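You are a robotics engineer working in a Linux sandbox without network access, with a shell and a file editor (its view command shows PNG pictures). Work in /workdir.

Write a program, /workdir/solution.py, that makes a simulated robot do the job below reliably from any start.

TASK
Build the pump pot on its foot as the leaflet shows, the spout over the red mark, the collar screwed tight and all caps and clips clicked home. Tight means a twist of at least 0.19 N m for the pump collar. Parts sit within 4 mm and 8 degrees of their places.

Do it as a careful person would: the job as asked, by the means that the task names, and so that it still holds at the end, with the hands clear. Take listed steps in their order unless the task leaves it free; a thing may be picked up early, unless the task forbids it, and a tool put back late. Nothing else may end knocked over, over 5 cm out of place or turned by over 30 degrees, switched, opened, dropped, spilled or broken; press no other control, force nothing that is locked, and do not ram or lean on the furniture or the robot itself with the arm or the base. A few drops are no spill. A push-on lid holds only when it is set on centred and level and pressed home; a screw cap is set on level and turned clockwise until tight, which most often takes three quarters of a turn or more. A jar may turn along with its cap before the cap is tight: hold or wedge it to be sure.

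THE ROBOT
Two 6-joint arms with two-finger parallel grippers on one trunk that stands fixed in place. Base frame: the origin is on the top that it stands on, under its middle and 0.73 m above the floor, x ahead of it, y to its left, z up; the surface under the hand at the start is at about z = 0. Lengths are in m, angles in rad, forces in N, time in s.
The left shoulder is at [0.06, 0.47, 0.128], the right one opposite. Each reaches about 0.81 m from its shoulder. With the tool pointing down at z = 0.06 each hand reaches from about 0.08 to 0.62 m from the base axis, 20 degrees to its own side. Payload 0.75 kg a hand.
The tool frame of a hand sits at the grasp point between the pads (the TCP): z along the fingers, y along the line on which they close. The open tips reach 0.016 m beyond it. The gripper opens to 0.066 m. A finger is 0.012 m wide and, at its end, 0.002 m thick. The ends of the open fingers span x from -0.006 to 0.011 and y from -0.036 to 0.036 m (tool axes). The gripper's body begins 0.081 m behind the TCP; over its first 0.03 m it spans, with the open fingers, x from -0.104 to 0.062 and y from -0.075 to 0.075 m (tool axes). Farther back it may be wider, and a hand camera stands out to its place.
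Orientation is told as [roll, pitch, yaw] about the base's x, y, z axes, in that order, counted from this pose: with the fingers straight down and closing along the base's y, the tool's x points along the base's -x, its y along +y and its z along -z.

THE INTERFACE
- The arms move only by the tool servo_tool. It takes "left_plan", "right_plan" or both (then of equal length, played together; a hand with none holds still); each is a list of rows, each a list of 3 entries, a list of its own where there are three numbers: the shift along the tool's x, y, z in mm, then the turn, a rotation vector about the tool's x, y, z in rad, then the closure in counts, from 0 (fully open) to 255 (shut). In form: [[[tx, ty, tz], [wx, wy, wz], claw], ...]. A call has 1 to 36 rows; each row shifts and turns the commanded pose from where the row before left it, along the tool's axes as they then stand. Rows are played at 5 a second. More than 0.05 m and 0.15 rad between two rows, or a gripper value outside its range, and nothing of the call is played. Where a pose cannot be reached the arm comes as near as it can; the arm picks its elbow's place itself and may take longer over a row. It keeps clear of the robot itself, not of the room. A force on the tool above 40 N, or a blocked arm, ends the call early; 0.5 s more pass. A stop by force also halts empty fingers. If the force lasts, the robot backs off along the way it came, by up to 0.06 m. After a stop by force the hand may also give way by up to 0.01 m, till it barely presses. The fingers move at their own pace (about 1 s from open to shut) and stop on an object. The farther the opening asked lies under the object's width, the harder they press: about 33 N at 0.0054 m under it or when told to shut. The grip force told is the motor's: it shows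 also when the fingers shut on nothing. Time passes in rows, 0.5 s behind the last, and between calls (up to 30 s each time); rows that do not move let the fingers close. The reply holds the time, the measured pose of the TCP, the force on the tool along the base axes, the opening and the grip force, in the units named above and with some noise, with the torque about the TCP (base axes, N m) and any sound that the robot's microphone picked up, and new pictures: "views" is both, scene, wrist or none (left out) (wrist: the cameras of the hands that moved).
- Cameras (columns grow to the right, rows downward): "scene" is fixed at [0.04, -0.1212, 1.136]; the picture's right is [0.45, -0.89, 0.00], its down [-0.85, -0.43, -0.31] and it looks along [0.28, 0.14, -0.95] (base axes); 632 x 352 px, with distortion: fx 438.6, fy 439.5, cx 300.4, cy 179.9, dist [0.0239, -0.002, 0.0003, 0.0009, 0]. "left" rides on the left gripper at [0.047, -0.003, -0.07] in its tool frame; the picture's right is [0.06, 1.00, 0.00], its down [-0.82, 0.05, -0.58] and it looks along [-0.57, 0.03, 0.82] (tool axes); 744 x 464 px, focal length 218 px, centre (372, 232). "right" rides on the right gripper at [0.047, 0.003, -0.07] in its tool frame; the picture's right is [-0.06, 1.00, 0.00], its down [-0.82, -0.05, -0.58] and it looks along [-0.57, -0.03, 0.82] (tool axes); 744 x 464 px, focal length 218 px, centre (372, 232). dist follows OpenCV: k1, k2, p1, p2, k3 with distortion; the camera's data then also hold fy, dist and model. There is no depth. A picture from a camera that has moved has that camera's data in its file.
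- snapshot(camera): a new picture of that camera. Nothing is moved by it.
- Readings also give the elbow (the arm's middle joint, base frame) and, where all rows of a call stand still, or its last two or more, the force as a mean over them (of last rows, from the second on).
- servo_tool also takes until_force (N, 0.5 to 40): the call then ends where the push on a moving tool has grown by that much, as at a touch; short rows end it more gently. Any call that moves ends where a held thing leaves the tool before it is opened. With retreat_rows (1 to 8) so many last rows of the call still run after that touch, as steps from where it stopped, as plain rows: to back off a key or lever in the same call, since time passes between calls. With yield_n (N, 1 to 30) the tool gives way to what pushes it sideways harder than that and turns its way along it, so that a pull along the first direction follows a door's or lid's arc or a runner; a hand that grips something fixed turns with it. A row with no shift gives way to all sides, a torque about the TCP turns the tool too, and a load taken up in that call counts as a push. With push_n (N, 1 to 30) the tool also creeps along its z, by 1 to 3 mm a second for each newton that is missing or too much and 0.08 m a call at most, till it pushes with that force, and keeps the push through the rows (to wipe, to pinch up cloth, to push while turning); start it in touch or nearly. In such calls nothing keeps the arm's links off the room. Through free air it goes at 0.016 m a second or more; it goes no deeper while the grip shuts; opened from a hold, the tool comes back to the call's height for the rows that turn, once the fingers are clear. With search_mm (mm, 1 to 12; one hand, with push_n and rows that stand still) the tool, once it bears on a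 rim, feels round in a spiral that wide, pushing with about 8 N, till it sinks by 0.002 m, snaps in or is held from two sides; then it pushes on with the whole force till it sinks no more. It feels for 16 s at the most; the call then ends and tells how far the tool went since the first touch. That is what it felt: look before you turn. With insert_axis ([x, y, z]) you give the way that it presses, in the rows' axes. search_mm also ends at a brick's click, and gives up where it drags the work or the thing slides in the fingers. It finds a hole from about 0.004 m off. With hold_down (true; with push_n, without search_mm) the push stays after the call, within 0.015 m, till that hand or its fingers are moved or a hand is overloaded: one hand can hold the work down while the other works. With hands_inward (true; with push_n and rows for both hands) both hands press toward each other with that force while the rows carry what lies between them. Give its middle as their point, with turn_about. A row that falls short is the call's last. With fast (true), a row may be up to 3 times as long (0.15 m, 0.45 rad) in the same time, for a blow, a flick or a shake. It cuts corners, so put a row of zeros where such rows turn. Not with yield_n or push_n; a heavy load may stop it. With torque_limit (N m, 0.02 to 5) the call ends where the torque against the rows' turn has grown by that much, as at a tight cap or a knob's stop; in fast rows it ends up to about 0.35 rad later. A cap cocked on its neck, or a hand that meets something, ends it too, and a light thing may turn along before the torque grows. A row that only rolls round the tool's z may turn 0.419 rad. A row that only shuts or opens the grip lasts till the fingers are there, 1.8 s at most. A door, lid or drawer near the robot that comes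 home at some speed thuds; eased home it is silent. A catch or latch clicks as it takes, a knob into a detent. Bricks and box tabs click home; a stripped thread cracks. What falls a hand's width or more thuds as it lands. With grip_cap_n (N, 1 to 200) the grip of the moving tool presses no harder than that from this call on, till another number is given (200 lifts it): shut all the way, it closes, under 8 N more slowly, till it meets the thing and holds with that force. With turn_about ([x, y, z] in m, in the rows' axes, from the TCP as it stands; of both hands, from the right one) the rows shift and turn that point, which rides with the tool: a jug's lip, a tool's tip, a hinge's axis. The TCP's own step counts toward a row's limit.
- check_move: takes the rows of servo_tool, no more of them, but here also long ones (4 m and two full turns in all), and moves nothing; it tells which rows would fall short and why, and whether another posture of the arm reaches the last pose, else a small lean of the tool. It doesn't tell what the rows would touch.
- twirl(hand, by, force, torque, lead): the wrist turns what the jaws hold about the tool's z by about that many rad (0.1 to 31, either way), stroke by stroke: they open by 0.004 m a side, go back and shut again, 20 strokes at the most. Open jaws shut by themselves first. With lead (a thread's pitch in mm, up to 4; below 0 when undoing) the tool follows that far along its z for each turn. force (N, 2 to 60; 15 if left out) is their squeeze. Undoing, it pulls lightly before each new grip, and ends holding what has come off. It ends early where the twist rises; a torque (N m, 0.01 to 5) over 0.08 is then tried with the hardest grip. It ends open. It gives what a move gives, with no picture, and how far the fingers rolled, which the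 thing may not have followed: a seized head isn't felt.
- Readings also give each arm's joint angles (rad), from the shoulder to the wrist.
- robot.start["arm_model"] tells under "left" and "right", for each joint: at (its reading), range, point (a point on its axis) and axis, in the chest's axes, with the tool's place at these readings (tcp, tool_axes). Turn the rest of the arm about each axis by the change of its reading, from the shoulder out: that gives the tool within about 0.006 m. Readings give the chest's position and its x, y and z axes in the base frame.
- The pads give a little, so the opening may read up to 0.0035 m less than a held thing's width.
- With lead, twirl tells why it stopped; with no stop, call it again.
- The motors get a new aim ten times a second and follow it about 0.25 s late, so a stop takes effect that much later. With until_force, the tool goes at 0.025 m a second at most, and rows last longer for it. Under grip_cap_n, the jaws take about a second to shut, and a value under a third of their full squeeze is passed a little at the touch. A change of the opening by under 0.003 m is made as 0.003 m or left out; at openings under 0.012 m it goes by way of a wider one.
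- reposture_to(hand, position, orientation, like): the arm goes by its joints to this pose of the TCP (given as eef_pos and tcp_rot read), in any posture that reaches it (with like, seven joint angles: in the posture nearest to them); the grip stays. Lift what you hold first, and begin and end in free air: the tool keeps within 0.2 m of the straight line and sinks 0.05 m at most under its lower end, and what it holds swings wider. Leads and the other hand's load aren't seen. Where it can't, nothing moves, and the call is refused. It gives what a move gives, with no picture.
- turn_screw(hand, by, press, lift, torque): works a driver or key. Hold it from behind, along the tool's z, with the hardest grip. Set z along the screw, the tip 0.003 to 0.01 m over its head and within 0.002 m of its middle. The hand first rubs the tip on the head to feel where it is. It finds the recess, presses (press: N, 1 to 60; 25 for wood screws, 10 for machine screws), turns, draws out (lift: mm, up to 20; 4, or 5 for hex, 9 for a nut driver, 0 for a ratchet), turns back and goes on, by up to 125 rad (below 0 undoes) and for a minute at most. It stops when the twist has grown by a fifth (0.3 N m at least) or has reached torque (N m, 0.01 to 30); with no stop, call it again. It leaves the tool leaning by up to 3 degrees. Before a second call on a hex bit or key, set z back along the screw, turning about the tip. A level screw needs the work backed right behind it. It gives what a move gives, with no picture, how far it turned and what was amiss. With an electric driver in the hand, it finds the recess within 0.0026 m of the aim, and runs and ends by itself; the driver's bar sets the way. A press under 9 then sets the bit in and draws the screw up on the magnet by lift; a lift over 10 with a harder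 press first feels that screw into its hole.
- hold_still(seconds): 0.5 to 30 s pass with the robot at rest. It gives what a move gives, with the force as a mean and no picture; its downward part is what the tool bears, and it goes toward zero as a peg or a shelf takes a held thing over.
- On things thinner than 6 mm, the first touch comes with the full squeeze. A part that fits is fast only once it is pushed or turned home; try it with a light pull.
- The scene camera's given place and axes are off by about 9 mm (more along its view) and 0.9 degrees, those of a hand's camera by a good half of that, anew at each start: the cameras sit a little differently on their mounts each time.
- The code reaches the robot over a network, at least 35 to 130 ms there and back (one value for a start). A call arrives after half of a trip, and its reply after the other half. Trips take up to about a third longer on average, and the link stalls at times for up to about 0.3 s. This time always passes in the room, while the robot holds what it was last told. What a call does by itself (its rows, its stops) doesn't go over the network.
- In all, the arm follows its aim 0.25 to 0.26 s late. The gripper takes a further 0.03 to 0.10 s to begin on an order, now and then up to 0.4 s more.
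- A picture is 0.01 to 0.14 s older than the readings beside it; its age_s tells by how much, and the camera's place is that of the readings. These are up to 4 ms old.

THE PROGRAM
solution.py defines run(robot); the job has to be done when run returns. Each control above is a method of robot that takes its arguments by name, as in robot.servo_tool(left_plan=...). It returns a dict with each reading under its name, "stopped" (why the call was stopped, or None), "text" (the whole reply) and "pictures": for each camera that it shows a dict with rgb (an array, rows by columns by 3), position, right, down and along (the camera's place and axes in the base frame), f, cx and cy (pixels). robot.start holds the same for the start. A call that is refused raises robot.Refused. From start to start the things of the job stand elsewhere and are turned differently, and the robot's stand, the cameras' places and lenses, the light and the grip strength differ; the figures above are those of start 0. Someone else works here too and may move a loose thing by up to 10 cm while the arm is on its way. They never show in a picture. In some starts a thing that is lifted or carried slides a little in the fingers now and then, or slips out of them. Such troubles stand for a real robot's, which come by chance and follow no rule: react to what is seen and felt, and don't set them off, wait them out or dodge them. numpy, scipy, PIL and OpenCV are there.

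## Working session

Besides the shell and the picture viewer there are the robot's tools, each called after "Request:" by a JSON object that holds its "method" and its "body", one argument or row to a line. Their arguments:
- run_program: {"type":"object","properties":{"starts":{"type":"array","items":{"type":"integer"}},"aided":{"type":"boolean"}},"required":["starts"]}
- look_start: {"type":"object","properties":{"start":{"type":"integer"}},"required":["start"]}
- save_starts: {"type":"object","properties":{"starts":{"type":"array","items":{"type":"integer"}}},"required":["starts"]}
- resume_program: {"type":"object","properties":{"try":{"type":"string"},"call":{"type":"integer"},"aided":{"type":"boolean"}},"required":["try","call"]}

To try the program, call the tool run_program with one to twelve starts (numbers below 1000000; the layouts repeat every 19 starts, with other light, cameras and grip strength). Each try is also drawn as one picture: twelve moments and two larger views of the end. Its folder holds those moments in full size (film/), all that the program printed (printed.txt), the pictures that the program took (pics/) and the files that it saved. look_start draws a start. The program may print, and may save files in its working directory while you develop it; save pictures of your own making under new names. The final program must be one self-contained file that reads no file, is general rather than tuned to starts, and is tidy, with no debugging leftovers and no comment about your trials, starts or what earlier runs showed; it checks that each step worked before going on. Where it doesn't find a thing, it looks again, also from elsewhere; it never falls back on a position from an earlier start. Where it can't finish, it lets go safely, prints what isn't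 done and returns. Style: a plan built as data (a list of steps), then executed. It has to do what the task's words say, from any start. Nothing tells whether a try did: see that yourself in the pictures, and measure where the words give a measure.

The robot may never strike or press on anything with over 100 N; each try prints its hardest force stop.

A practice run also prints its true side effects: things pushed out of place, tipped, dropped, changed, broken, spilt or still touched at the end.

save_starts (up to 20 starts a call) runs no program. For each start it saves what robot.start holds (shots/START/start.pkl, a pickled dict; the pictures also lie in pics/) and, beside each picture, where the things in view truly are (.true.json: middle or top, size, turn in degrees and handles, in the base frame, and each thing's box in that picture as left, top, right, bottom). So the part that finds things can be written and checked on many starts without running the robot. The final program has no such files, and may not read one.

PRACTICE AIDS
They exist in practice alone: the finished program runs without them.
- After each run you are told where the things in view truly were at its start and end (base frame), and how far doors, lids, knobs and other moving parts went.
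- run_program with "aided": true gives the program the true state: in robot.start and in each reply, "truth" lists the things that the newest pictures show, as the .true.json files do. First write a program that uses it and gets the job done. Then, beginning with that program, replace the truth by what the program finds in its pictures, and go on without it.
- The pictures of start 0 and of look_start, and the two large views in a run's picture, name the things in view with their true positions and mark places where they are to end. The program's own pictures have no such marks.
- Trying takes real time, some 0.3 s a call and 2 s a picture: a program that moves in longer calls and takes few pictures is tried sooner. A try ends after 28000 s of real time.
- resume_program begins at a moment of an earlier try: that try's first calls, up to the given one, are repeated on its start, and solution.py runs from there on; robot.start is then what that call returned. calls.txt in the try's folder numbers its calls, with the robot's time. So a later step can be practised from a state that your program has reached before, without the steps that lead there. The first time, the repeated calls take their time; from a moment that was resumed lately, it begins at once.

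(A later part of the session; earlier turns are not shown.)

View /workdir/v/a.png

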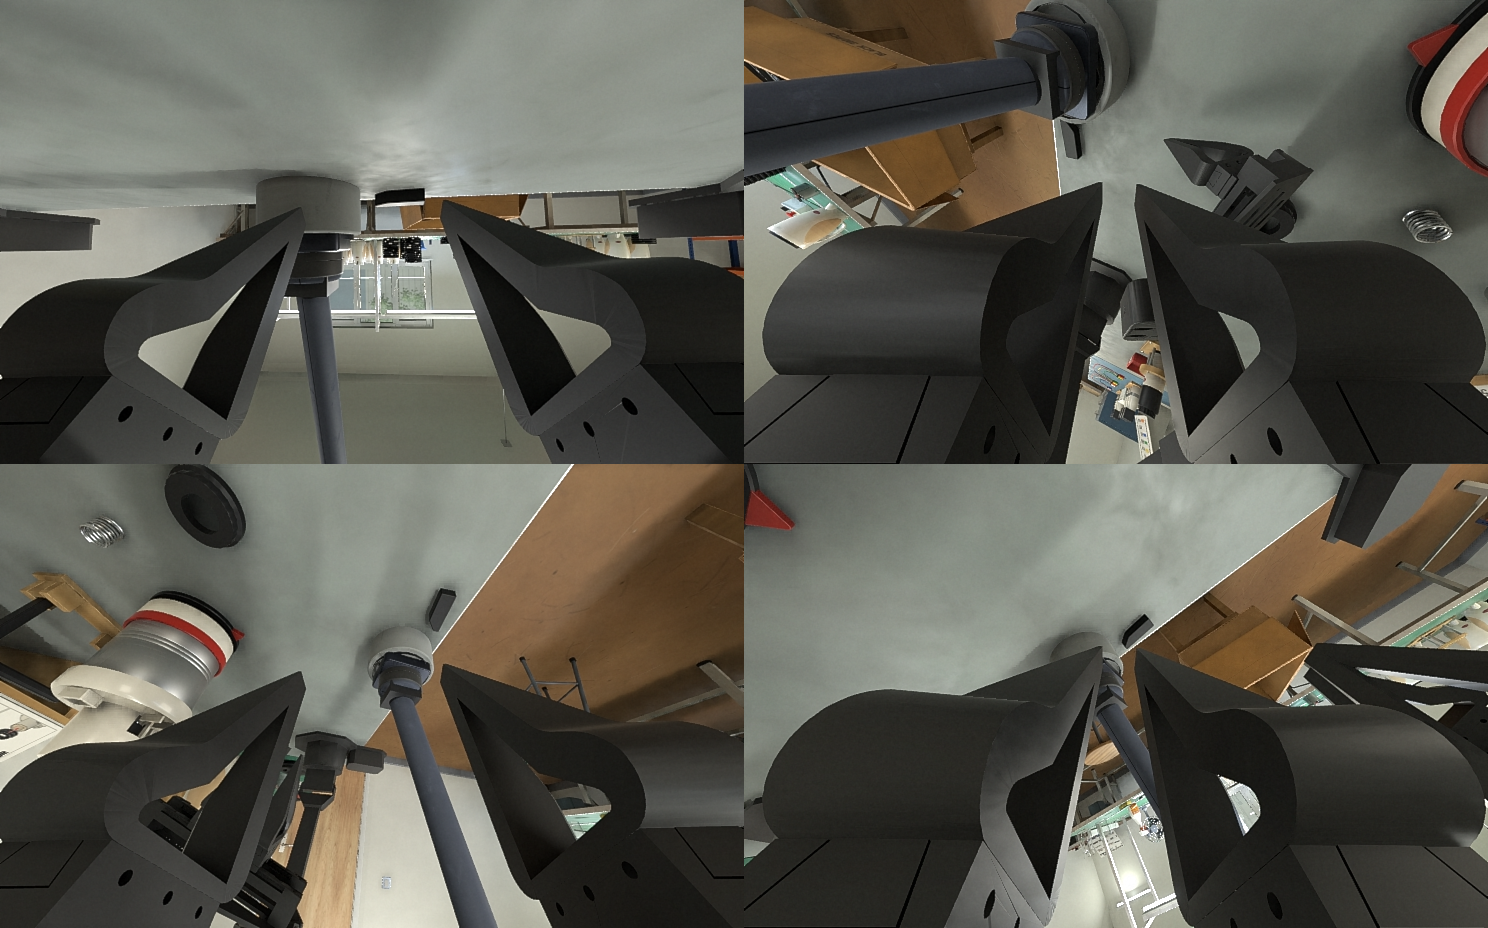

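```bash
cd /workdir && wc -l src/*.py && cat src/s1_geom.py src/s2_parts.py
```

```text
   114 src/dbg.py
   214 src/s1_geom.py
   127 src/s2_parts.py
   193 src/s3_see.py
   205 src/s4_arm.py
   281 src/s5_plan.py
   426 src/s6_survey.py
   422 src/s7_job.py
  1982 total
"""Builds the pump pot on its foot, in the order of the leaflet.

The arms first look over the table; the parts that they see also calibrate the arms and their cameras.
Then the steps of PLAN are carried out: each part is found, taken, measured in the hand, set in its place
and checked there. Poses are 4 x 4 matrices in the base frame; lengths are in m, those of shapes in mm.
"""
from contextlib import suppress
from copy import copy
from dataclasses import dataclass

import cv2
import numpy as np
from scipy.optimize import least_squares
from scipy.spatial import ConvexHull
from scipy.spatial.transform import Rotation

UP = np.array([0.0, 0.0, 1.0])
X, Y, Z = 0, 1, 2
RANDOM = np.random.default_rng(0)


class Trouble(Exception):
    """Something did not go as meant."""


class NoWay(Trouble):
    """An arm cannot get where it is wanted; it has not moved."""


class NoRoom(NoWay):
    """A hand has no room where it would have to let a part go."""


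# ---------------------------------------------------------------- geometry

def norm(v):
    return np.sqrt((v * v).sum(-1))


def unit(v):
    return v / np.maximum(norm(v), 1e-12)[..., None]


def pose(rotation=np.eye(3), position=(0, 0, 0)):
    T = np.eye(4)
    T[:3, :3], T[:3, 3] = rotation, position
    return T


def shift(x=0.0, y=0.0, z=0.0):
    return pose(position=(x, y, z))


def turn(axis, angle):
    """The turn about one of the axes X, Y, Z; an array of angles gives an array of poses."""
    i, j = (axis + 1) % 3, (axis + 2) % 3
    T = np.zeros(np.shape(angle) + (4, 4))
    T[..., axis, axis] = T[..., 3, 3] = 1
    T[..., i, i] = T[..., j, j] = np.cos(angle)
    T[..., j, i] = np.sin(angle)
    T[..., i, j] = -T[..., j, i]
    return T


def inv(T):
    return np.linalg.inv(T)


def apply(T, points):
    return points @ T[:3, :3].T + T[:3, 3]


def twist(x):
    """The pose of a rotation vector and a shift, given as six numbers."""
    return pose(Rotation.from_rotvec(x[:3]).as_matrix(), x[3:])


def untwist(T):
    return np.r_[Rotation.from_matrix(T[:3, :3]).as_rotvec(), T[:3, 3]]


def tilt_of(T):
    return np.arccos(np.clip(T[2, 2], -1, 1))


def yaw_of(T):
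    return np.arctan2(T[1, 0] - T[0, 1], T[0, 0] + T[1, 1])


def wrap(angle):
    return (angle + np.pi) % (2 * np.pi) - np.pi


# ---------------------------------------------------------------- shapes

def box(x0, x1, y0, y1, z0, z1):
    return [(x, y, z) for x in (x0, x1) for y in (y0, y1) for z in (z0, z1)]


def prism(outline, half_width):
    return [(x, y, z) for x in (-half_width, half_width) for y, z in outline]


class Shape:
    """A profile of (r, z) points, anticlockwise, turned about z, and convex blocks given by their corners."""

    def __init__(self, profile=(), blocks=()):
        self.profile = np.array(profile, float).reshape(-1, 2) / 1000
        self.sides = np.roll(self.profile, -1, 0) - self.profile
        self.normals = unit(self.sides[:, ::-1] * [1, -1])
        self.blocks = [np.array(corners, float) / 1000 for corners in blocks]
        self.planes, self.lines = [], []
        for corners in self.blocks:
            hull = ConvexHull(corners)
            self.planes.append(np.unique(hull.equations.round(6), axis=0))
            for face, neighbours in enumerate(hull.neighbors):
                for k, other in enumerate(neighbours):
                    n0, n1 = hull.equations[[face, other], :3]
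                    if other > face and n0 @ n1 < 0.99:
                        self.lines.append((*corners[np.delete(hull.simplices[face], k)], n0, n1))
        self.points = np.vstack(self.blocks + [self.wire(0.022)])
        ring = turn(Z, np.arange(16) * np.pi / 8)[:, :3, :3]
        self.pieces = [np.linspace(b[:, None], b, 6).reshape(-1, 3) for b in self.blocks]
        self.pieces += [(ring @ [[r0, r1], [0, 0], [z0, z1]]).swapaxes(1, 2).reshape(-1, 3) for (r0, z0), (r1, z1)
                                     in zip(self.profile, self.profile + self.sides) if z1 > z0]
        self.low, self.high = self.points.min(0), self.points.max(0)
        self.middle = (self.low + self.high) / 2
        self.radius = norm(self.points - self.middle).max()

    def wire(self, step):
        """Points spread over the turned surface and along the edges of the blocks."""
        points = [np.linspace(a, b, int(norm(b - a) / step) + 2) for a, b, _, _ in self.lines]
        for start, side in zip(self.profile, self.sides):
            for r, z in np.linspace(start, start + side, int(norm(side) / step) + 1, endpoint=False):
                angles = np.linspace(0, 2 * np.pi, 4 * int(1.6 * r / step + 1.6), endpoint=False)
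                points.append(np.c_[r * np.cos(angles), r * np.sin(angles), z + 0 * angles])
        return np.vstack(points)

    def distance(self, points):
        """How far the points lie outside the shape."""
        nearest = np.full(len(points), np.inf)
        if len(self.profile):
            r = np.hypot(points[:, :1], points[:, 1:2]) - self.profile[:, 0]
            z = points[:, 2:] - self.profile[:, 1]
            dr, dz = self.sides.T
            along = np.clip((r * dr + z * dz) / (dr * dr + dz * dz), 0, 1)
            crossed = ((z < 0) != (z < dz)) & ((r * dz < z * dr) == (dz > 0))
            nearest = np.hypot(r - along * dr, z - along * dz).min(1) * (1 - 2 * (crossed.sum(1) % 2))
        for planes in self.planes:
            beyond = points @ planes[:, :3].T + planes[:, 3]
            nearest = np.minimum(nearest, beyond.max(1))
        return nearest

    def hides(self, eye, points):
        """Which of the points the shape hides from the eye."""
        rays = points - eye
        hidden = np.zeros(len(points), bool)
        if len(self.profile):
            a, b = self.normals.T
            c = (self.normals * self.profile).sum(1) - b * eye[2]
            e = b * rays[:, 2:]
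            square = a * a * (rays[:, :2] ** 2).sum(1)[:, None] - e * e
            square = np.where(abs(square) < 1e-16, 1e-16, square)
            linear = a * a * (rays[:, :2] @ eye[:2])[:, None] + c * e
            root = linear ** 2 - square * (a * a * (eye[:2] @ eye[:2]) - c * c)
            for sign in (-1, 1):
                t = (sign * np.sqrt(np.maximum(root, 0)) - linear) / square
                r = np.hypot(eye[0] + t * rays[:, :1], eye[1] + t * rays[:, 1:2]) - self.profile[:, 0]
                z = eye[2] + t * rays[:, 2:] - self.profile[:, 1]
                along = (r * self.sides[:, 0] + z * self.sides[:, 1]) / (self.sides ** 2).sum(1)
                on_side = (root > -1e-16) & (along >= 0) & (along <= 1) & (abs(r * a + z * b) < 1e-5)
                hidden |= (on_side & (t > 0) & (t < 1)).any(1)
        for planes in self.planes:
            slope = rays @ planes[:, :3].T
            t = -(planes[:, :3] @ eye + planes[:, 3]) / np.where(abs(slope) < 1e-12, 1e-12, slope)
            hidden |= np.where(slope < 0, t, 0).max(1, initial=0) < np.where(slope >= 0, t, 1).min(1, initial=1)
        return hidden

    def edges(self, eye, step):
        """Points on the edges that the eye sees, their tangents and normals, and which lie on the outline."""
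        found = []

        def add(points, *vectors):
            found.append([points] + [np.broadcast_to(v, points.shape) for v in vectors])

        def shares(length):
            count = int(length / step + 0.6)
            return (np.arange(count)[:, None] + 0.5) / max(count, 1)

        away, bearing = np.hypot(eye[0], eye[1]), np.arctan2(eye[1], eye[0])
        for i, (r, z) in enumerate(self.profile):
            n0, n1, side = self.normals[i - 1], self.normals[i], self.sides[i]
            if r > 0:
                angles = bearing + np.linspace(0, 2 * np.pi, int(2 * np.pi * r / step) + 6, endpoint=False)
                out = np.c_[np.cos(angles), np.sin(angles), 0 * angles]
                add(out * r + UP * z, out[:, [1, 0, 2]] * [-1, 1, 0], out * n0[0] + UP * n0[1],
                    out * n1[0] + UP * n1[1])
            grazing = n1[0] * r - n1[1] * (eye[2] - z)
            if abs(grazing) < abs(n1[0]) * away and r + side[0] / 2 > 0:
                line = self.profile[i] + shares(norm(side)) * side
                for sign in (-1, 1):
                    angle = bearing + sign * np.arccos(grazing / n1[0] / away)
                    out = np.array([np.cos(angle), np.sin(angle), 0])
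                    normal, lean = out * n1[0] + UP * n1[1], unit(eye - out * r - UP * z) * 0.3
                    add(line[:, :1] * out + line[:, 1:] * UP, unit(out * side[0] + UP * side[1]),
                        normal + lean, normal - lean)
        for a, b, n0, n1 in self.lines:
            add(a + shares(norm(b - a)) * (b - a), unit(b - a), n0, n1)
        points, tangents, n0, n1 = (np.concatenate(column) for column in zip(*found))
        facing0, facing1 = ((n * (eye - points)).sum(1) > 0 for n in (n0, n1))
        normals, outline = unit(n0 + n1), facing0 != facing1
        keep = outline | (facing0 & ((n0 * n1).sum(1) < 0.85))
        keep[keep] = ~self.hides(eye, points[keep] + normals[keep] * 2e-4)
        return points[keep], tangents[keep], normals[keep], outline[keep]


# ---------------------------------------------------------------- the parts

PAD = np.array([0.003, 0.0, 0.012])     # the point of the tool, just behind the fingertips, that a pinch is made at
FULL_OPEN = 0.0659


@dataclass
class Part:
    """A thing on the table. It stands on z = 0 of its own frame as it will stand in the pot."""
    shape: Shape
    colour: str
    pinches: tuple = ()     # (pose in the part with y along the closing line, width, pitches about that line)
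    spins: int = 24         # in how many directions about its z it can be pinched
    keyed: bool = False     # whether its turn about z matters in the pot
    squeeze: float = 200    # the most force that it is held with; little for what is soft
    rests: tuple = (np.eye(4),)     # the poses in which it can lie on the table
    fallen: tuple = ()      # those in which it may lie besides, after a fall
    cues: tuple = ()        # what it is looked for by, besides its colour
    alike: tuple = ()       # other poses that it can be taken in: end for end, or leant over by the closing fingers
    rise: float = 0.012     # how far it is lifted straight up
    weak_pinches: tuple = ()        # those that only do to move it to a better place
    tippy: bool = False     # whether it is stood on the table only as a last resort
    key: str = ""           # the colour of its blocks, if only they show how it is turned

    def __post_init__(self):
        spun = turn(Z, np.arange(self.spins) * 2 * np.pi / self.spins)
        kinds = [(at, width, pitch) for at, width, pitches in [*self.pinches, *self.weak_pinches]
                 for pitch in np.radians(pitches)]
        self.grasps = np.array([spun @ at @ turn(Y, np.pi + pitch) @ shift(*-PAD) for at, _, pitch in kinds])
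        self.widths = np.array([width for _, width, _ in kinds])
        self.slants = np.array([pitch for _, _, pitch in kinds])
        self.weak = np.where(np.arange(len(kinds)) < sum(len(pinch[2]) for pinch in self.pinches), 0, np.inf)[:, None]


def across(z, diameter, most=45):
    return [(shift(z=z / 1000), diameter / 1000, range(-most, most + 1, 15))]


def by_wall(z, radius, most=45):
    return [(shift(0, side * radius / 1000, z / 1000), 0.003, range(-most, most + 1, 15)) for side in (-1, 1)]


def hoop(inner, outer, height):
    return [(inner, 0), (outer - 0.7, 0), (outer, 0.9), (outer, height - 1), (outer - 0.8, height), (inner, height)]


def lying(height, lean, along):
    """The pose of a part whose z leans by so many degrees, with the point so far along it at that height."""
    return shift(z=height / 1000) @ turn(Y, np.radians(lean)) @ shift(z=-along / 1000)


def end_for_end(height):
    return (shift(z=height / 1000) @ turn(X, np.pi),)


def mirrored(*blocks):
    return [[(side * x, y, z) for x, y, z in block] for block in blocks for side in (-1, 1)]


FOOT = Shape([(0, 0), (60, 0), (60, 6.5), (59.2, 7.6), (12, 7.6), (12, 13), (10.5, 14.5), (4.9, 14.5), (4.9, 29.7),
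              (3.5, 31.5), (0, 31.5)], [[(x, y, z) for x, y in ((-11, -58), (11, -58), (0, -72)) for z in (0, 8)]])
PAN = Shape([(5.5, 0), (57.3, 0), (58, 1), (58, 27), (57.3, 28), (56, 28), (54.7, 26.5), (54.7, 4), (5.5, 4)])
LINER = Shape([(0, 0), (20.9, 0), (32.6, 8.4), (40.9, 17.6), (43.8, 29.4), (43.8, 86), (40.9, 98.6), (33.8, 108.6),
               (21, 113.4), (21, 133.7), (17.1, 133.7), (17.1, 108.6), (0, 108.6)])
SHOULDER = Shape([(55, 0), (58, 0), (58, 19.3), (56.4, 22.5), (28.2, 22.5), (28.2, 82.2), (25.9, 82.2), (25.9, 22.5),
                  (21.2, 22.5), (21.2, 19.5), (55, 19.5)],
                 mirrored(box(7.8, 10.7, -52.4, -31.1, 22.5, 31.2), box(35.7, 39, -10.5, 10.5, 22.5, 34.8),
                          box(49.1, 52.4, -10.5, 10.5, 22.5, 34.8), box(39, 49.1, 7.8, 10.5, 22.5, 34.8),
                          box(39, 49.1, -10.5, -7.8, 22.5, 34.8)))
RISER = Shape([(0, 0), (4, 0), (4, 104.7), (12.7, 104.7), (16, 108.1), (16, 119.1), (23.3, 119.1), (23.3, 132.2),
               (22.4, 133), (0, 133)])
SPOUT = Shape(blocks=[prism([(26.7, 0), (26.7, 18.5), (-12, 18.5), (-26.7, 7.1), (-26.7, 0)], 6.7)])
BELLOWS = Shape([(11.9, 0), (23, 0), (24.5, 1.5), (24.5, 25.5), (23.6, 27.7), (13.4, 27.7), (11.9, 26)])
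SPRING = Shape([(8.3, 0.7), (9.1, 0.7), (10.3, 1.9), (10.3, 25.1), (9.1, 26.3), (8.3, 26.3)])
PLATE = Shape([(0, 0), (24.7, 0), (24.7, 3.7), (15, 3.7), (15, 26.1), (13.5, 27.7), (0, 27.7)])
COLLAR = Shape([(29, 0), (31.9, 0), (31.9, 8.7), (27.9, 11.2), (27.9, 21.3), (15.6, 21.3), (15.6, 19), (26, 19),
                (29, 9)])
PRESS_CAP = Shape([(0, 0), (20.9, 0), (20.9, 11.4), (18.4, 13.7), (0, 13.7)])
HANDLE = Shape(blocks=mirrored(box(39.4, 48.9, -6.1, 6.1, 0, 115.6))
               + [prism([(-6.1, 115.6), (6.1, 115.6), (6.1, 126), (4.1, 128), (-4.1, 128), (-6.1, 126)], 48.9)])
HOLDER = Shape(blocks=[box(-57.9, 57.9, -19.8, 19.8, 0, 7)]
               + mirrored(box(30.3, 57.9, 8.3, 17.7, 7, 33), box(30.3, 57.9, -17.7, -8.3, 7, 33)))
STAND = Shape([(0, 0), (35.6, 0), (35.6, 7.5), (34.6, 8.5), (11, 8.5), (11, 68.3), (10, 69.3), (6.6, 69.3),
               (4.6, 67.3), (4.6, 8.5), (0, 8.5)])

SHELF = Shape(blocks=[box(0, 12, -224, 224, 124, 136), box(24, 90, -218, -206, 0, 124), box(24, 90, 206, 218, 0, 124)])

JACKET_PINCHES = [(shift(-way * aside, side * 0.0527, z), 0.003, [way * pitch]) for way in (-1, 1) for side in (-1, 1)
                  for aside, z, pitch in ((0.004, 0.122, 38), (0.007, 0.126, 47), (0.008, 0.1285, 55))]
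RISER_PINCHES = [(shift(z=z), 0.008, (-135, -120, -105, -90, -75, -60, -45, 45, 60, 75, 90, 105, 120, 135)) for z in (0.09, 0.055)]
SPOUT_PINCHES = [(shift(0, y, 0.0145) @ turn(Z, side * np.pi / 2), 0.0134, range(-45, 46, 15))
                 for y in (0.0, -0.008) for side in (-1, 1)]
SPOUT_PINCHES += [(turn(Z, half) @ shift(0.0038 * np.sin(np.radians(pitch)), 0, 0.0048 + 0.0038 * np.cos(np.radians(pitch))),
                   0.0534, [pitch]) for half in (0, np.pi) for pitch in (-60, -52, -45, -38, -30, 30, 38, 45, 52, 60)]
SPOUT_PINCHES += [(shift(0, 0.004, 0.0092) @ turn(Y, side * np.pi / 2) @ turn(Z, half * np.pi / 2) @ shift(z=0.002), 0.0185,
                   (-60, -52, -45, -38, -30, -15, 0, 15, 30, 38, 45, 52, 60)) for side in (-1, 1) for half in (-1, 1)]

PARTS = {
    "foot": Part(FOOT, "black", keyed=True, key="red"),
    "ball ring": Part(Shape(hoop(12.6, 28, 8)), "yellow", across(6.5, 56, 30)),
    "bottom pan": Part(PAN, "cream", by_wall(14, 56.1, 30)),
    "pivot cap": Part(Shape(hoop(0, 9, 16)), "gold", across(9, 18), fallen=(lying(9, 90, 8),)),
    "liner seat": Part(Shape([(9.7, 0), (29, 0), (29, 22.8), (9.7, 17.8)]), "orange", across(14, 58), squeeze=9),
    "glass liner": Part(LINER, "metal", across(121, 42), fallen=(lying(43.8, 90, 60),)),
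    "steel jacket": Part(Shape([(51.3, 0), (54, 0), (54, 130), (51.3, 130)]), "metal", by_wall(116, 52.7, 30),
                         rests=(np.eye(4), lying(54, 90, 65)), alike=end_for_end(130), cues=("bright",),
                         weak_pinches=JACKET_PINCHES),
    "trim band": Part(Shape(hoop(55, 58.3, 16)), "red", by_wall(13.5, 56.6, 15)),
    "neck seal": Part(Shape(hoop(22.4, 27.8, 8)), "blue", by_wall(7.2, 25.1, 15)),
    "shoulder": Part(SHOULDER, "cream", across(66, 56.4), keyed=True, key="cream"),
    "riser tube": Part(RISER, "black", across(127, 46.6, 90), weak_pinches=RISER_PINCHES, rests=(lying(13.6, 80.8, 67),), cues=("metal",)),
    "spout": Part(SPOUT, "black", SPOUT_PINCHES, spins=1, keyed=True,
                  rests=(np.eye(4), lying(6.7, 90, 9), lying(6.7, -90, 9))),
    "bellows": Part(BELLOWS, "white", across(23, 49), squeeze=12, fallen=(lying(24.5, 90, 14),)),
    "spring": Part(SPRING, "metal", across(21, 21.4, 60), fallen=(lying(10.7, 90, 13.5),), alike=end_for_end(27)),
    "push plate": Part(PLATE, "tan", across(20, 30)),
    "collar": Part(COLLAR, "black", across(16.5, 60, 30)),
    "press cap": Part(PRESS_CAP, "red", across(7.5, 41.8)),
    "handle": Part(HANDLE, "black", [(shift(z=0.123), 0.0122, range(-60, -14, 5))], spins=2, rise=0.034, tippy=True,
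                   alike=tuple(shift(z=0.013) @ turn(X, lean) @ shift(z=-0.013) for lean in (-0.11, 0.11))),
    "handle holder": Part(HOLDER, "wood", spins=2),
    "shelf": Part(SHELF, "wood"),
    "riser stand": Part(STAND, "metal"),
    "tower": Part(SHOULDER, "cream", [(shift(z=0.055), 0.0564, (-90, -80, -70, 70, 80, 90))]),
}
```

```bash
cd /workdir && cat src/s3_see.py
```

```text
# ---------------------------------------------------------------- pictures

SWELL = 0.5     # pixels
SPHERE = unit(np.array([p for p in np.ndindex(3, 3, 3) if p != (1, 1, 1)]) - 1.0)


def fingertips(width):
    """The front half of the two fingers, in the tool's frame."""
    half = width * 500
    return Shape(blocks=[[(x, side * half, 16) for x in (-2.1, 8.3)]
                         + [(x, side * (half + y), -32) for x in (-16.6, 17.9) for y in (3.4, 21)] for side in (-1, 1)])


def finger_backs(width):
    half = width * 500
    return Shape(blocks=[[(x, side * (half + y), z) for z, xs, ys in ((-30, (-17, 18), (2.5, 22)),
                                                                      (-52, (-28, 29), (4.5, 29)),
                                                                      (-62, (-28, 29), (5, 29)))
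                          for x in xs for y in ys] for side in (-1, 1)])


def camera_pose(picture):
    axes = np.c_[picture["right"], picture["down"], picture["along"]]
    return pose(Rotation.from_matrix(axes).as_matrix(), picture["position"])


class View:
    """A picture of an arm's camera, the pose T of that camera, and the pixels that the robot itself leaves free."""

    def __init__(self, picture, arm, balls):
        self.rgb, self.f = picture["rgb"], picture["f"]
        self.centre = np.array([picture["cx"], picture["cy"]]) - 0.5
        self.arm, self.q, self.width, self.balls = arm, arm.q, arm.width, balls
        self.shades = None
        self.orient()

    def orient(self):
        """Places the camera by the arm's calibration as it now stands."""
        self.tool = self.arm.tool(self.q)
        self.T = self.tool @ self.arm.lens()
        self.own = [(fingertips(self.width + 0.001), self.tool)]
        self.free = np.pad(np.ones_like(self.rgb[8:, 8:, 0]), 4)
        for corners in finger_backs(self.width).blocks:
            self.mask(apply(self.tool, corners))
        for *middle, radius in self.balls:
            self.mask(middle + SPHERE * radius)

    def pixels(self, local):
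        return local[..., :2] / np.maximum(local[..., 2:], 1e-3) * self.f + self.centre

    def project(self, points):
        return self.pixels(apply(inv(self.T), points))

    def mask(self, points):
        """Takes the convex hull of the points out of the free pixels."""
        local = apply(inv(self.T), points)
        if (local[:, 2] > 0.004).sum() > 2:
            corners = np.clip(self.pixels(local[local[:, 2] > 0.004]), -3e4, 3e4).astype(np.int32)
            cv2.fillConvexPoly(self.free, cv2.convexHull(corners), 0)

    def without(self, things):
        """The same view with the pixels of these things taken out."""
        view = copy(self)
        view.free = np.ones_like(self.free)
        for shape, T in things:
            for piece in shape.pieces:
                view.mask(apply(T, piece))
        view.free = self.free & cv2.erode(view.free, np.ones((5, 5), np.uint8))
        return view

    def pick(self, image, uv):
        rows, columns = self.free.shape
        return image[np.clip(uv[..., 1] + 0.5, 0, rows - 1).astype(int), np.clip(uv[..., 0] + 0.5, 0, columns - 1).astype(int)]

    def sees(self, uv):
        return self.pick(self.free, uv) > 0

    def outline(self, shape, T, others=(), spacing=3.0):
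        """Where the edges of a shape at T show: points in the base frame, their pixels and normals there."""
        M = inv(self.T) @ T
        eye = inv(M)[:3, 3]
        step = spacing * max(norm(eye - shape.middle), 0.06) / self.f
        points, tangents, normals, rim = shape.edges(eye, step)
        local = apply(M, points)
        uv = self.pixels(local)
        keep = (local[:, 2] > 0.01) & self.sees(uv)
        middle = apply(T, shape.middle) - self.T[:3, 3]
        for other, at in list(others) + self.own:
            there = apply(at, other.middle) - self.T[:3, 3]
            nearest = middle * np.clip(there @ middle / (middle @ middle), 0, 1)
            if keep.any() and norm(there - nearest) < other.radius + shape.radius:
                into = inv(at) @ T
                keep[keep] = ~other.hides(apply(into, eye), apply(into, points[keep] + normals[keep] * 5e-4))
        points, tangents, normals, rim, local, uv = (a[keep] for a in (points, tangents, normals, rim, local, uv))
        across_edge = unit(self.pixels(local + tangents @ M[:3, :3].T * 1e-4) - uv)[:, ::-1] * [1, -1]
        outward = self.pixels(local + normals @ M[:3, :3].T * 1e-4) - uv
        across_edge *= np.where((outward * across_edge).sum(1) < 0, -1, 1)[:, None]
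        return apply(T, points), uv, across_edge, rim

    def sample(self, image, uv):
        flat = uv.reshape(len(uv), -1, 2).astype(np.float32)
        values = cv2.remap(image, flat, None, cv2.INTER_CUBIC, borderMode=cv2.BORDER_REPLICATE)
        return values.reshape(uv.shape[:-1] + image.shape[2:])

    def steps(self, uv, normals, reach):
        """The steps in colour along each normal, every half pixel out to the reach: offsets and strengths."""
        d = np.arange(-reach - 1.25, reach + 1.3, 0.5)
        beside = np.array([-1.3, 0, 1.3])[:, None] * (normals[:, ::-1] * [1, -1])[:, None, None]
        colours = self.sample(self.rgb.astype(np.float32),
                              uv[:, None, None] + d[:, None, None] * normals[:, None, None] + beside).mean(2)
        rise = norm(colours[:, 3:] - colours[:, :-3])
        before, here, after = rise[:, :-2], rise[:, 1:-1], rise[:, 2:]
        peak = (here > before) & (here >= after)
        offsets = d[1:-4] + 0.75 + 0.25 * peak * (before - after) / np.minimum(before - 2 * here + after, -1e-6)
        contrast = here / (6 + 0.1 * colours.mean(2)[:, 2:-3])
        return offsets, peak * contrast ** 2 / (1 + contrast ** 2)

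    def gradients(self, points, normals):
        """How many pixels each edge point moves along its normal for a shift of 1 m along each base axis."""
        local = apply(inv(self.T), points)
        slope = np.c_[normals, -(normals * local[:, :2]).sum(1) / local[:, 2]] * self.f / local[:, 2:]
        return slope @ self.T[:3, :3].T


def nearest_steps(offsets, strengths, blur):
    """For every place along each normal: the step that draws an edge there most, and its strength."""
    count = offsets.shape[1]
    best, drawn, strength = np.zeros(offsets.shape), offsets.copy(), np.zeros(offsets.shape)
    for k in range(-min(int(5 * blur), count - 1), min(int(5 * blur), count - 1) + 1):
        here, there = np.s_[:, max(-k, 0):count - max(k, 0)], np.s_[:, max(k, 0):count + min(k, 0)]
        pull = strengths[there] * np.exp(-0.5 * (k / 2 / blur) ** 2)
        wins = pull > best[here]
        for table, value in ((best, pull), (drawn, offsets[there]), (strength, strengths[there])):
            np.copyto(table[here], value, where=wins)
    return drawn, strength


@dataclass
class Fit:
    T: np.ndarray
    match: float = 0.0      # the share of the edges that the pictures bear out
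    count: int = 0          # how many edge points were in view
    swell: float = 0.0      # by how many pixels the outline shows wider than the shape's
    colour: float = 0.0     # the share of them that have the part's colour

    @property
    def quality(self):
        return self.match * self.colour


def fit(shape, T, views, spread, frame=None, others=()):
    """Moves a shape from T till its edges lie on those of the pictures.

    The spread says how far it may be off: three turns and three shifts in the given frame, or in the base's axes
    about its middle. Many guesses are drawn to the edges together, and the best one is kept. The outline may also
    swell a little, as blur makes it, so that the size that a thing shows in does not count for too much.
    """
    frame = pose(position=apply(T, shape.middle)) if frame is None else frame
    spread, state, result = np.r_[spread, SWELL], np.zeros(7), Fit(T)
    for guesses, scatter, farthest in ((150, 1.0, 36), (40, 0.3, 10), (1, 0.0, 4), (1, 0.0, 3)):
        moved, swell = frame @ twist((state * spread)[:6]), state[6] * SWELL
        seen = [(view, *view.outline(shape, moved @ inv(frame) @ T, others, 4.5 if guesses > 1 else 3.0))
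                for view in views]
        seen = [(view, points, uv + swell * rim[:, None] * normals, normals, rim)
                for view, points, uv, normals, rim in seen if len(points) > 3]
        if not seen:
            return Fit(T)
        slopes = np.vstack([view.gradients(points, normals) for view, points, _, normals, _ in seen]) @ frame[:3, :3]
        levers = (np.vstack([entry[1] for entry in seen]) - moved[:3, 3]) @ frame[:3, :3]
        J = np.c_[np.cross(levers, slopes), slopes, np.concatenate([entry[4] for entry in seen])] * spread
        reach = int(np.clip(2.5 * scatter * np.percentile(norm(J), 90) + 3, 3, farthest))
        offsets, strengths = map(np.vstack, zip(*(view.steps(uv, n, reach) for view, _, uv, n, _ in seen)))
        trust = min(1.0, 60 / len(J))
        tried = RANDOM.normal(0, scatter, (guesses, 7))
        tried[0] = 0
        products, rows = (J[:, :, None] * J[:, None]).reshape(-1, 49), np.arange(len(J))
        for blur in (min(reach / 4, 4.0), min(reach / 5, 2.2), 1.2 if guesses > 1 else 0.8):
            drawn, strength = nearest_steps(offsets, strengths, blur)
            for _ in range(3):
                at = tried @ J.T
                column = np.clip(2 * (at + reach) + 0.5, 0, 4 * reach).astype(int)
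                miss = drawn[rows, column] - at
                weight = strength[rows, column] * np.exp(-0.5 * (miss / blur) ** 2)
                score = weight.sum(1) * trust - 0.5 * ((state + tried) ** 2).sum(1)
                gain = trust * 2 / blur ** 2
                tried = tried + np.linalg.solve((weight @ products).reshape(-1, 7, 7) * gain + np.eye(7),
                                                ((weight * miss) @ J * gain - state - tried)[..., None])[..., 0]
        state = state + tried[score.argmax()]
        result = Fit(frame @ twist((state * spread)[:6]) @ inv(frame) @ T, weight[score.argmax()].mean(), len(J),
                     state[6] * SWELL)
    return result
```

```bash
cd /workdir && cat src/s4_arm.py
```

```text
# ---------------------------------------------------------------- the arms

UPPER_ARM, UPPER_BEND, FOREARM, HAND = np.hypot(0.3, 0.06), np.arctan2(0.06, 0.3), 0.3, 0.2
JOINT_LOW = np.array([-2.9, -1.7, 0.42, -2.93, 0.22, -2.93])        # the wrist is never straightened
JOINT_HIGH = np.array([2.9, 1.15, 3.0, 2.93, 2.08, 2.93])
STIFFNESS = np.array([170.0, 230.0, 300.0, 60.0, 80.0, 20.0])                       # N m / rad
FRICTION = np.array([1.5, 16, 5.5, 1.5, 5, 2]) / 1000       # how far a moving joint lags behind its aim
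SAG = np.array([0, -5, 0, 2, 0, 0]) / 1000
NEAR_ENOUGH = np.array([1.5, 4, 3, 3, 3, 4]) / 1000
SHUT, EMPTY = 255, 0.0013        # the closure of a grip, and the width under which it holds nothing
ROLL_PITCH_YAW_ZERO = np.diag([-1.0, 1.0, -1.0])


def hand_balls(width):
    """Balls (x, y, z, radius) that fill the hand, with the room that each piece of it is to be given."""
    balls = [(x, y, z, 0.008) for x in (-0.012, 0.011) for y in np.linspace(-0.071, 0.071, 10) for z in (-0.079, -0.091)]
    balls += [(0.047, 0, -0.079, 0.019), (-0.085, 0, -0.114, 0.035), (-0.05, 0, -0.118, 0.027), (-0.028, 0, -0.086, 0.02),
              (-0.016, 0, -0.116, 0.034), (-0.01, 0, -0.157, 0.046), (0, 0, -0.2, 0.047)]
    for back in (0.002, 0.007, 0.014, 0.024, 0.038, 0.054, 0.07, 0.083):
        inner, outer = 0.07 * back, min(0.44 * back + 0.0005, 0.028)
        radius = (outer - inner) / 2
        low, high = max(-0.0021 - 0.36 * back, -0.029), min(0.0083 + 0.24 * back, 0.026)
        balls += [(x, side * (width / 2 + inner + radius), 0.016 - back, radius + 0.03 * back)
                  for side in (-1, 1) for x in np.linspace(low + radius, high - radius, 3)]
    return np.array(balls)


class Arm:
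    """One arm. Its joint angles q are those that it reads; poses are true ones, by way of the calibration."""

    def __init__(self, robot, side):
        self.robot, self.side = robot, side
        self.sign = -1 if side == "left" else 1
        self.shoulder = np.array([0.06, -0.47 * self.sign, 0.128])
        self.home = np.array([0.0, -0.35, 1.75, 0.0, 1.55, 0.0])
        self.errors = np.zeros(17)      # joint offsets, tilt and shift of the base, turn and shift of the camera
        self.sag, self.way = SAG.copy(), np.zeros(6)
        self.read(robot.start)
        self.aim, self.claw = self.q.copy(), 0
        self.mount = inv(self.links(self.q)[2]) @ camera_pose(robot.start["pictures"][side])
        self.table = None               # the colour of the table to its camera
        self.clicked = False            # whether a click was heard

    # ---- kinematics

    def links(self, q):
        """The poses of upper arm, forearm and tool of an arm without errors."""
        q = np.moveaxis(q, -1, 0)
        upper = shift(*self.shoulder) @ turn(Z, self.sign * q[0]) @ turn(Y, q[1])
        fore = upper @ shift(0.06, 0, 0.3) @ turn(Y, q[2])
        wrist = turn(Z, self.sign * q[3]) @ turn(Y, q[4]) @ turn(Z, self.sign * q[5])
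        return upper, fore, fore @ shift(z=FOREARM) @ wrist @ shift(z=HAND)

    def solve(self, T):
        """The joint angles of an arm without errors; NaN where T is out of reach."""
        wrist = T[..., :3, 3] - T[..., :3, 2] * HAND - self.shoulder
        heading = np.arctan2(wrist[..., 1], wrist[..., 0])
        cosine = ((wrist ** 2).sum(-1) - UPPER_ARM ** 2 - FOREARM ** 2) / (2 * UPPER_ARM * FOREARM)
        bend = np.arccos(np.clip(cosine, -1, 1))
        lean = (np.arctan2(norm(wrist[..., :2]), wrist[..., 2])
                - np.arctan2(FOREARM * np.sin(bend), UPPER_ARM + FOREARM * np.cos(bend)))
        M = turn(Y, -lean - bend) @ turn(Z, -heading) @ T
        roll = self.sign * np.arctan2(M[..., 1, 2], M[..., 0, 2])
        spin = self.sign * np.arctan2(M[..., 2, 1], -M[..., 2, 0])
        q = np.stack([self.sign * heading, lean - UPPER_BEND, bend + UPPER_BEND, roll,
                      np.arccos(np.clip(M[..., 2, 2], -1, 1)), spin], -1)
        return np.where((abs(cosine) < 1)[..., None], q, np.nan)

    def base(self, errors):
        return shift(*self.shoulder) @ twist(np.r_[errors[6:8], 0, errors[8:11]]) @ shift(*-self.shoulder)

    def tool(self, q=None, errors=None):
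        q, errors = self.q if q is None else q, self.errors if errors is None else errors
        return self.base(errors) @ self.links(q + errors[:6])[2]

    def lens(self, errors=None):
        """The camera in the tool's frame."""
        return self.mount @ twist((self.errors if errors is None else errors)[11:])

    def joints(self, T):
        """The joint angles that bring the tool to T; NaN where there are none."""
        q = self.solve(inv(self.base(self.errors)) @ T) - self.errors[:6]
        return np.where(((q > JOINT_LOW) & (q < JOINT_HIGH)).all(-1)[..., None], q, np.nan)

    def balls(self, q, in_hand):
        """The middles and radii of balls that fill the arm and those given in the tool's frame."""
        upper, fore, tool = (self.base(self.errors) @ link for link in self.links(q + self.errors[:6]))
        on_upper = np.array([(0, 0, 0.12, 0.05), (0, 0, 0.19, 0.045), (0, 0, 0.25, 0.045), (0, 0, 0.3, 0.05)])
        on_fore = np.c_[np.zeros((6, 2)), np.linspace(0, 0.25, 6), (0.06, 0.05, 0.04, 0.04, 0.045, 0.045)]
        sets = ((upper, on_upper), (fore, on_fore), (tool, in_hand))
        middles = [balls[:, :3] @ np.swapaxes(T[..., :3, :3], -1, -2) + T[..., None, :3, 3] for T, balls in sets]
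        return np.concatenate(middles, -2), np.concatenate([balls[:, 3] for _, balls in sets])

    def give(self, point, wrench):
        """How far the aim has to lie beyond the joints for the tool to exert a torque and force at a point."""
        T = self.tool()
        motions = [untwist(shift(*-point) @ self.tool(self.q + step) @ inv(T) @ shift(*point)) / 1e-4
                   for step in np.eye(6) * 1e-4]
        return np.array(motions) @ wrench / STIFFNESS

    # ---- motion

    def read(self, reply):
        rotation = Rotation.from_euler("xyz", reply[self.side + "_tcp_rot"]).as_matrix() @ ROLL_PITCH_YAW_ZERO
        coarse = np.array(reply[self.side + "_joint angles"])[[0, 1, 3, 4, 5, 6]]
        fine = self.solve(pose(rotation, reply[self.side + "_eef_pos"]))
        self.q = fine if abs(fine - coarse).max() < 0.03 else coarse
        self.width = reply[self.side + "_width"]
        self.force = np.array(reply[self.side + "_force"])
        self.torque = np.array(reply[self.side + "_ft_torque"])

    def play(self, aims, again=4, **options):
        """Sends the motors through a list of joint aims, one row each unless they lie too far apart."""
        qs = [self.aim]
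        for aim in aims:
            step = abs(aim - qs[-1])
            count = int(max(step.sum() / 0.14, step @ [0.8, 0.8, 0.5, 0.2, 0.2, 0] / 0.048)) + 1
            move = untwist(inv(self.links(qs[-1])[2]) @ self.links(aim)[2])
            if norm(move[:3]) < 0.145 and norm(move[3:]) < 0.048 and step.max() < 0.16:
                count = 1
            qs.extend(np.linspace(qs[-1], aim, count + 1)[1:])
        poses = self.links(np.array(qs))[2]
        moves = [untwist(inv(a) @ b) for a, b in zip(poses, poses[1:])]
        rows = [[(move[3:] * 1000).tolist(), move[:3].tolist(), self.claw] for move in moves]
        for first in range(0, len(rows), 36):
            plan = {self.side + "_plan": rows[first:first + 36]}
            if len(rows) > 4 and "hand would fall short" in self.robot.check_move(**plan)["text"]:
                raise NoWay(f"the {self.side} arm cannot go that way")
            reply = self.robot.servo_tool(**plan, **options)
            self.read(reply)
            self.aim = qs[min(first + 36, len(rows))]
            self.clicked |= any(line.startswith("heard") and ("snap" in line or "click" in line)
                                for line in reply["text"].splitlines())
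            if reply["stopped"]:
                self.aim = self.q.copy()
                if "left the tool" not in reply["text"] or not again:
                    raise Trouble(f"the {self.side} arm was stopped: {reply['stopped']}")
                self.play([self.aim], again // 2)       # a soft part may only seem to have left: the width tells
                return self.play(qs[min(norm(qs - self.q).argmin() + 1, len(rows)):], again - 1, **options)
            if "out of reach" in reply["text"] or abs(self.q - self.aim).max() > 0.15:
                self.aim = self.q + self.sag + self.way * FRICTION
                raise Trouble(f"the {self.side} arm did not get where it was sent")
            if self.claw == SHUT and self.width < EMPTY:
                self.claw -= 1
                raise Trouble(f"the {self.side} hand is empty")
        return reply

    def travel(self, waypoints, pace=1.0):
        """Goes through joint angles, gently at both ends, leading each joint by the lag of its friction."""
        path = np.vstack([np.linspace(a, b, 21)[:-1] for a, b in zip([self.q] + waypoints, waypoints)] + waypoints[-1:])
        tools = self.links(path)[2]
        effort = np.maximum(norm(np.diff(tools[:, :3, 3], axis=0)) / 0.04, norm(np.diff(path, axis=0)) / 0.13) / pace
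        done = np.r_[0, np.cumsum(effort + 1e-9)]
        count = int(done[-1] + min(done[-1] * 2, 3)) + 1
        speed = np.minimum(np.minimum(np.arange(count) + 1, np.arange(count, 0, -1) * 0.7), 3)
        marks = np.cumsum(speed) / speed.sum() * done[-1]
        qs = np.array([np.interp(marks, done, column) for column in path.T]).T
        aims = []
        for before, q in zip(np.vstack([self.q, qs]), qs):
            self.way = np.where(abs(q - before) > NEAR_ENOUGH / count, np.sign(q - before), self.way)
            aims.append(q + self.sag + self.way * FRICTION)
        self.play(aims)

    def learn(self, wanted, gain):
        self.sag = np.clip(self.sag + gain * np.clip(wanted - self.q, -0.008, 0.008), SAG - 0.035, SAG + 0.035)

    def reach(self, T):
        q = self.joints(T)
        if np.isnan(q).any():
            raise NoWay(f"the {self.side} arm cannot reach that far")
        return q

    def glide(self, T, pace=0.5):
        """Moves the tool to T along a straight line."""
        start = self.tool()
        move = untwist(inv(start) @ T)
        count = int(max(norm(move[3:]) / 0.015, norm(move[:3]) / 0.1)) + 1
        qs = [self.reach(start @ twist(move * (k + 1) / count)) for k in range(count)]
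        if abs(np.diff([self.q] + qs, axis=0)).max() > 0.8:
            raise NoWay(f"the {self.side} wrist would have to swing round")
        self.travel(qs, pace)
        self.learn(qs[-1], 0.3)

    def nudge(self, T, gain=0.5, beyond=0.0):
        """One small step toward T; in free air it learns how the joints sag."""
        wanted = self.reach(T)
        moving = abs(wanted - self.q) > NEAR_ENOUGH
        self.way = np.where(moving, np.sign(wanted - self.q), self.way)
        self.play([wanted + self.sag + self.way * FRICTION + beyond])
        self.learn(wanted, gain * (moving | (FRICTION < 0.003)))

    def settle(self, T, point=PAD, within=0.0005, tries=8):
        """Nudges till a point of the tool lies where it does at T."""
        for attempt in range(tries):
            now = self.tool()
            miss = apply(T, point) - apply(now, point)
            if max(norm(miss * [1, 1, 0.4]), 0.06 * norm(untwist(inv(now) @ T)[:3])) < within * (1 + attempt / 8):
                break
            self.nudge(T)

    def jaws(self, width, squeeze=200):
        self.claw = int(np.clip(round(SHUT * (1 - width / FULL_OPEN)), 0, SHUT))
        self.play([self.aim], grip_cap_n=squeeze)
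```

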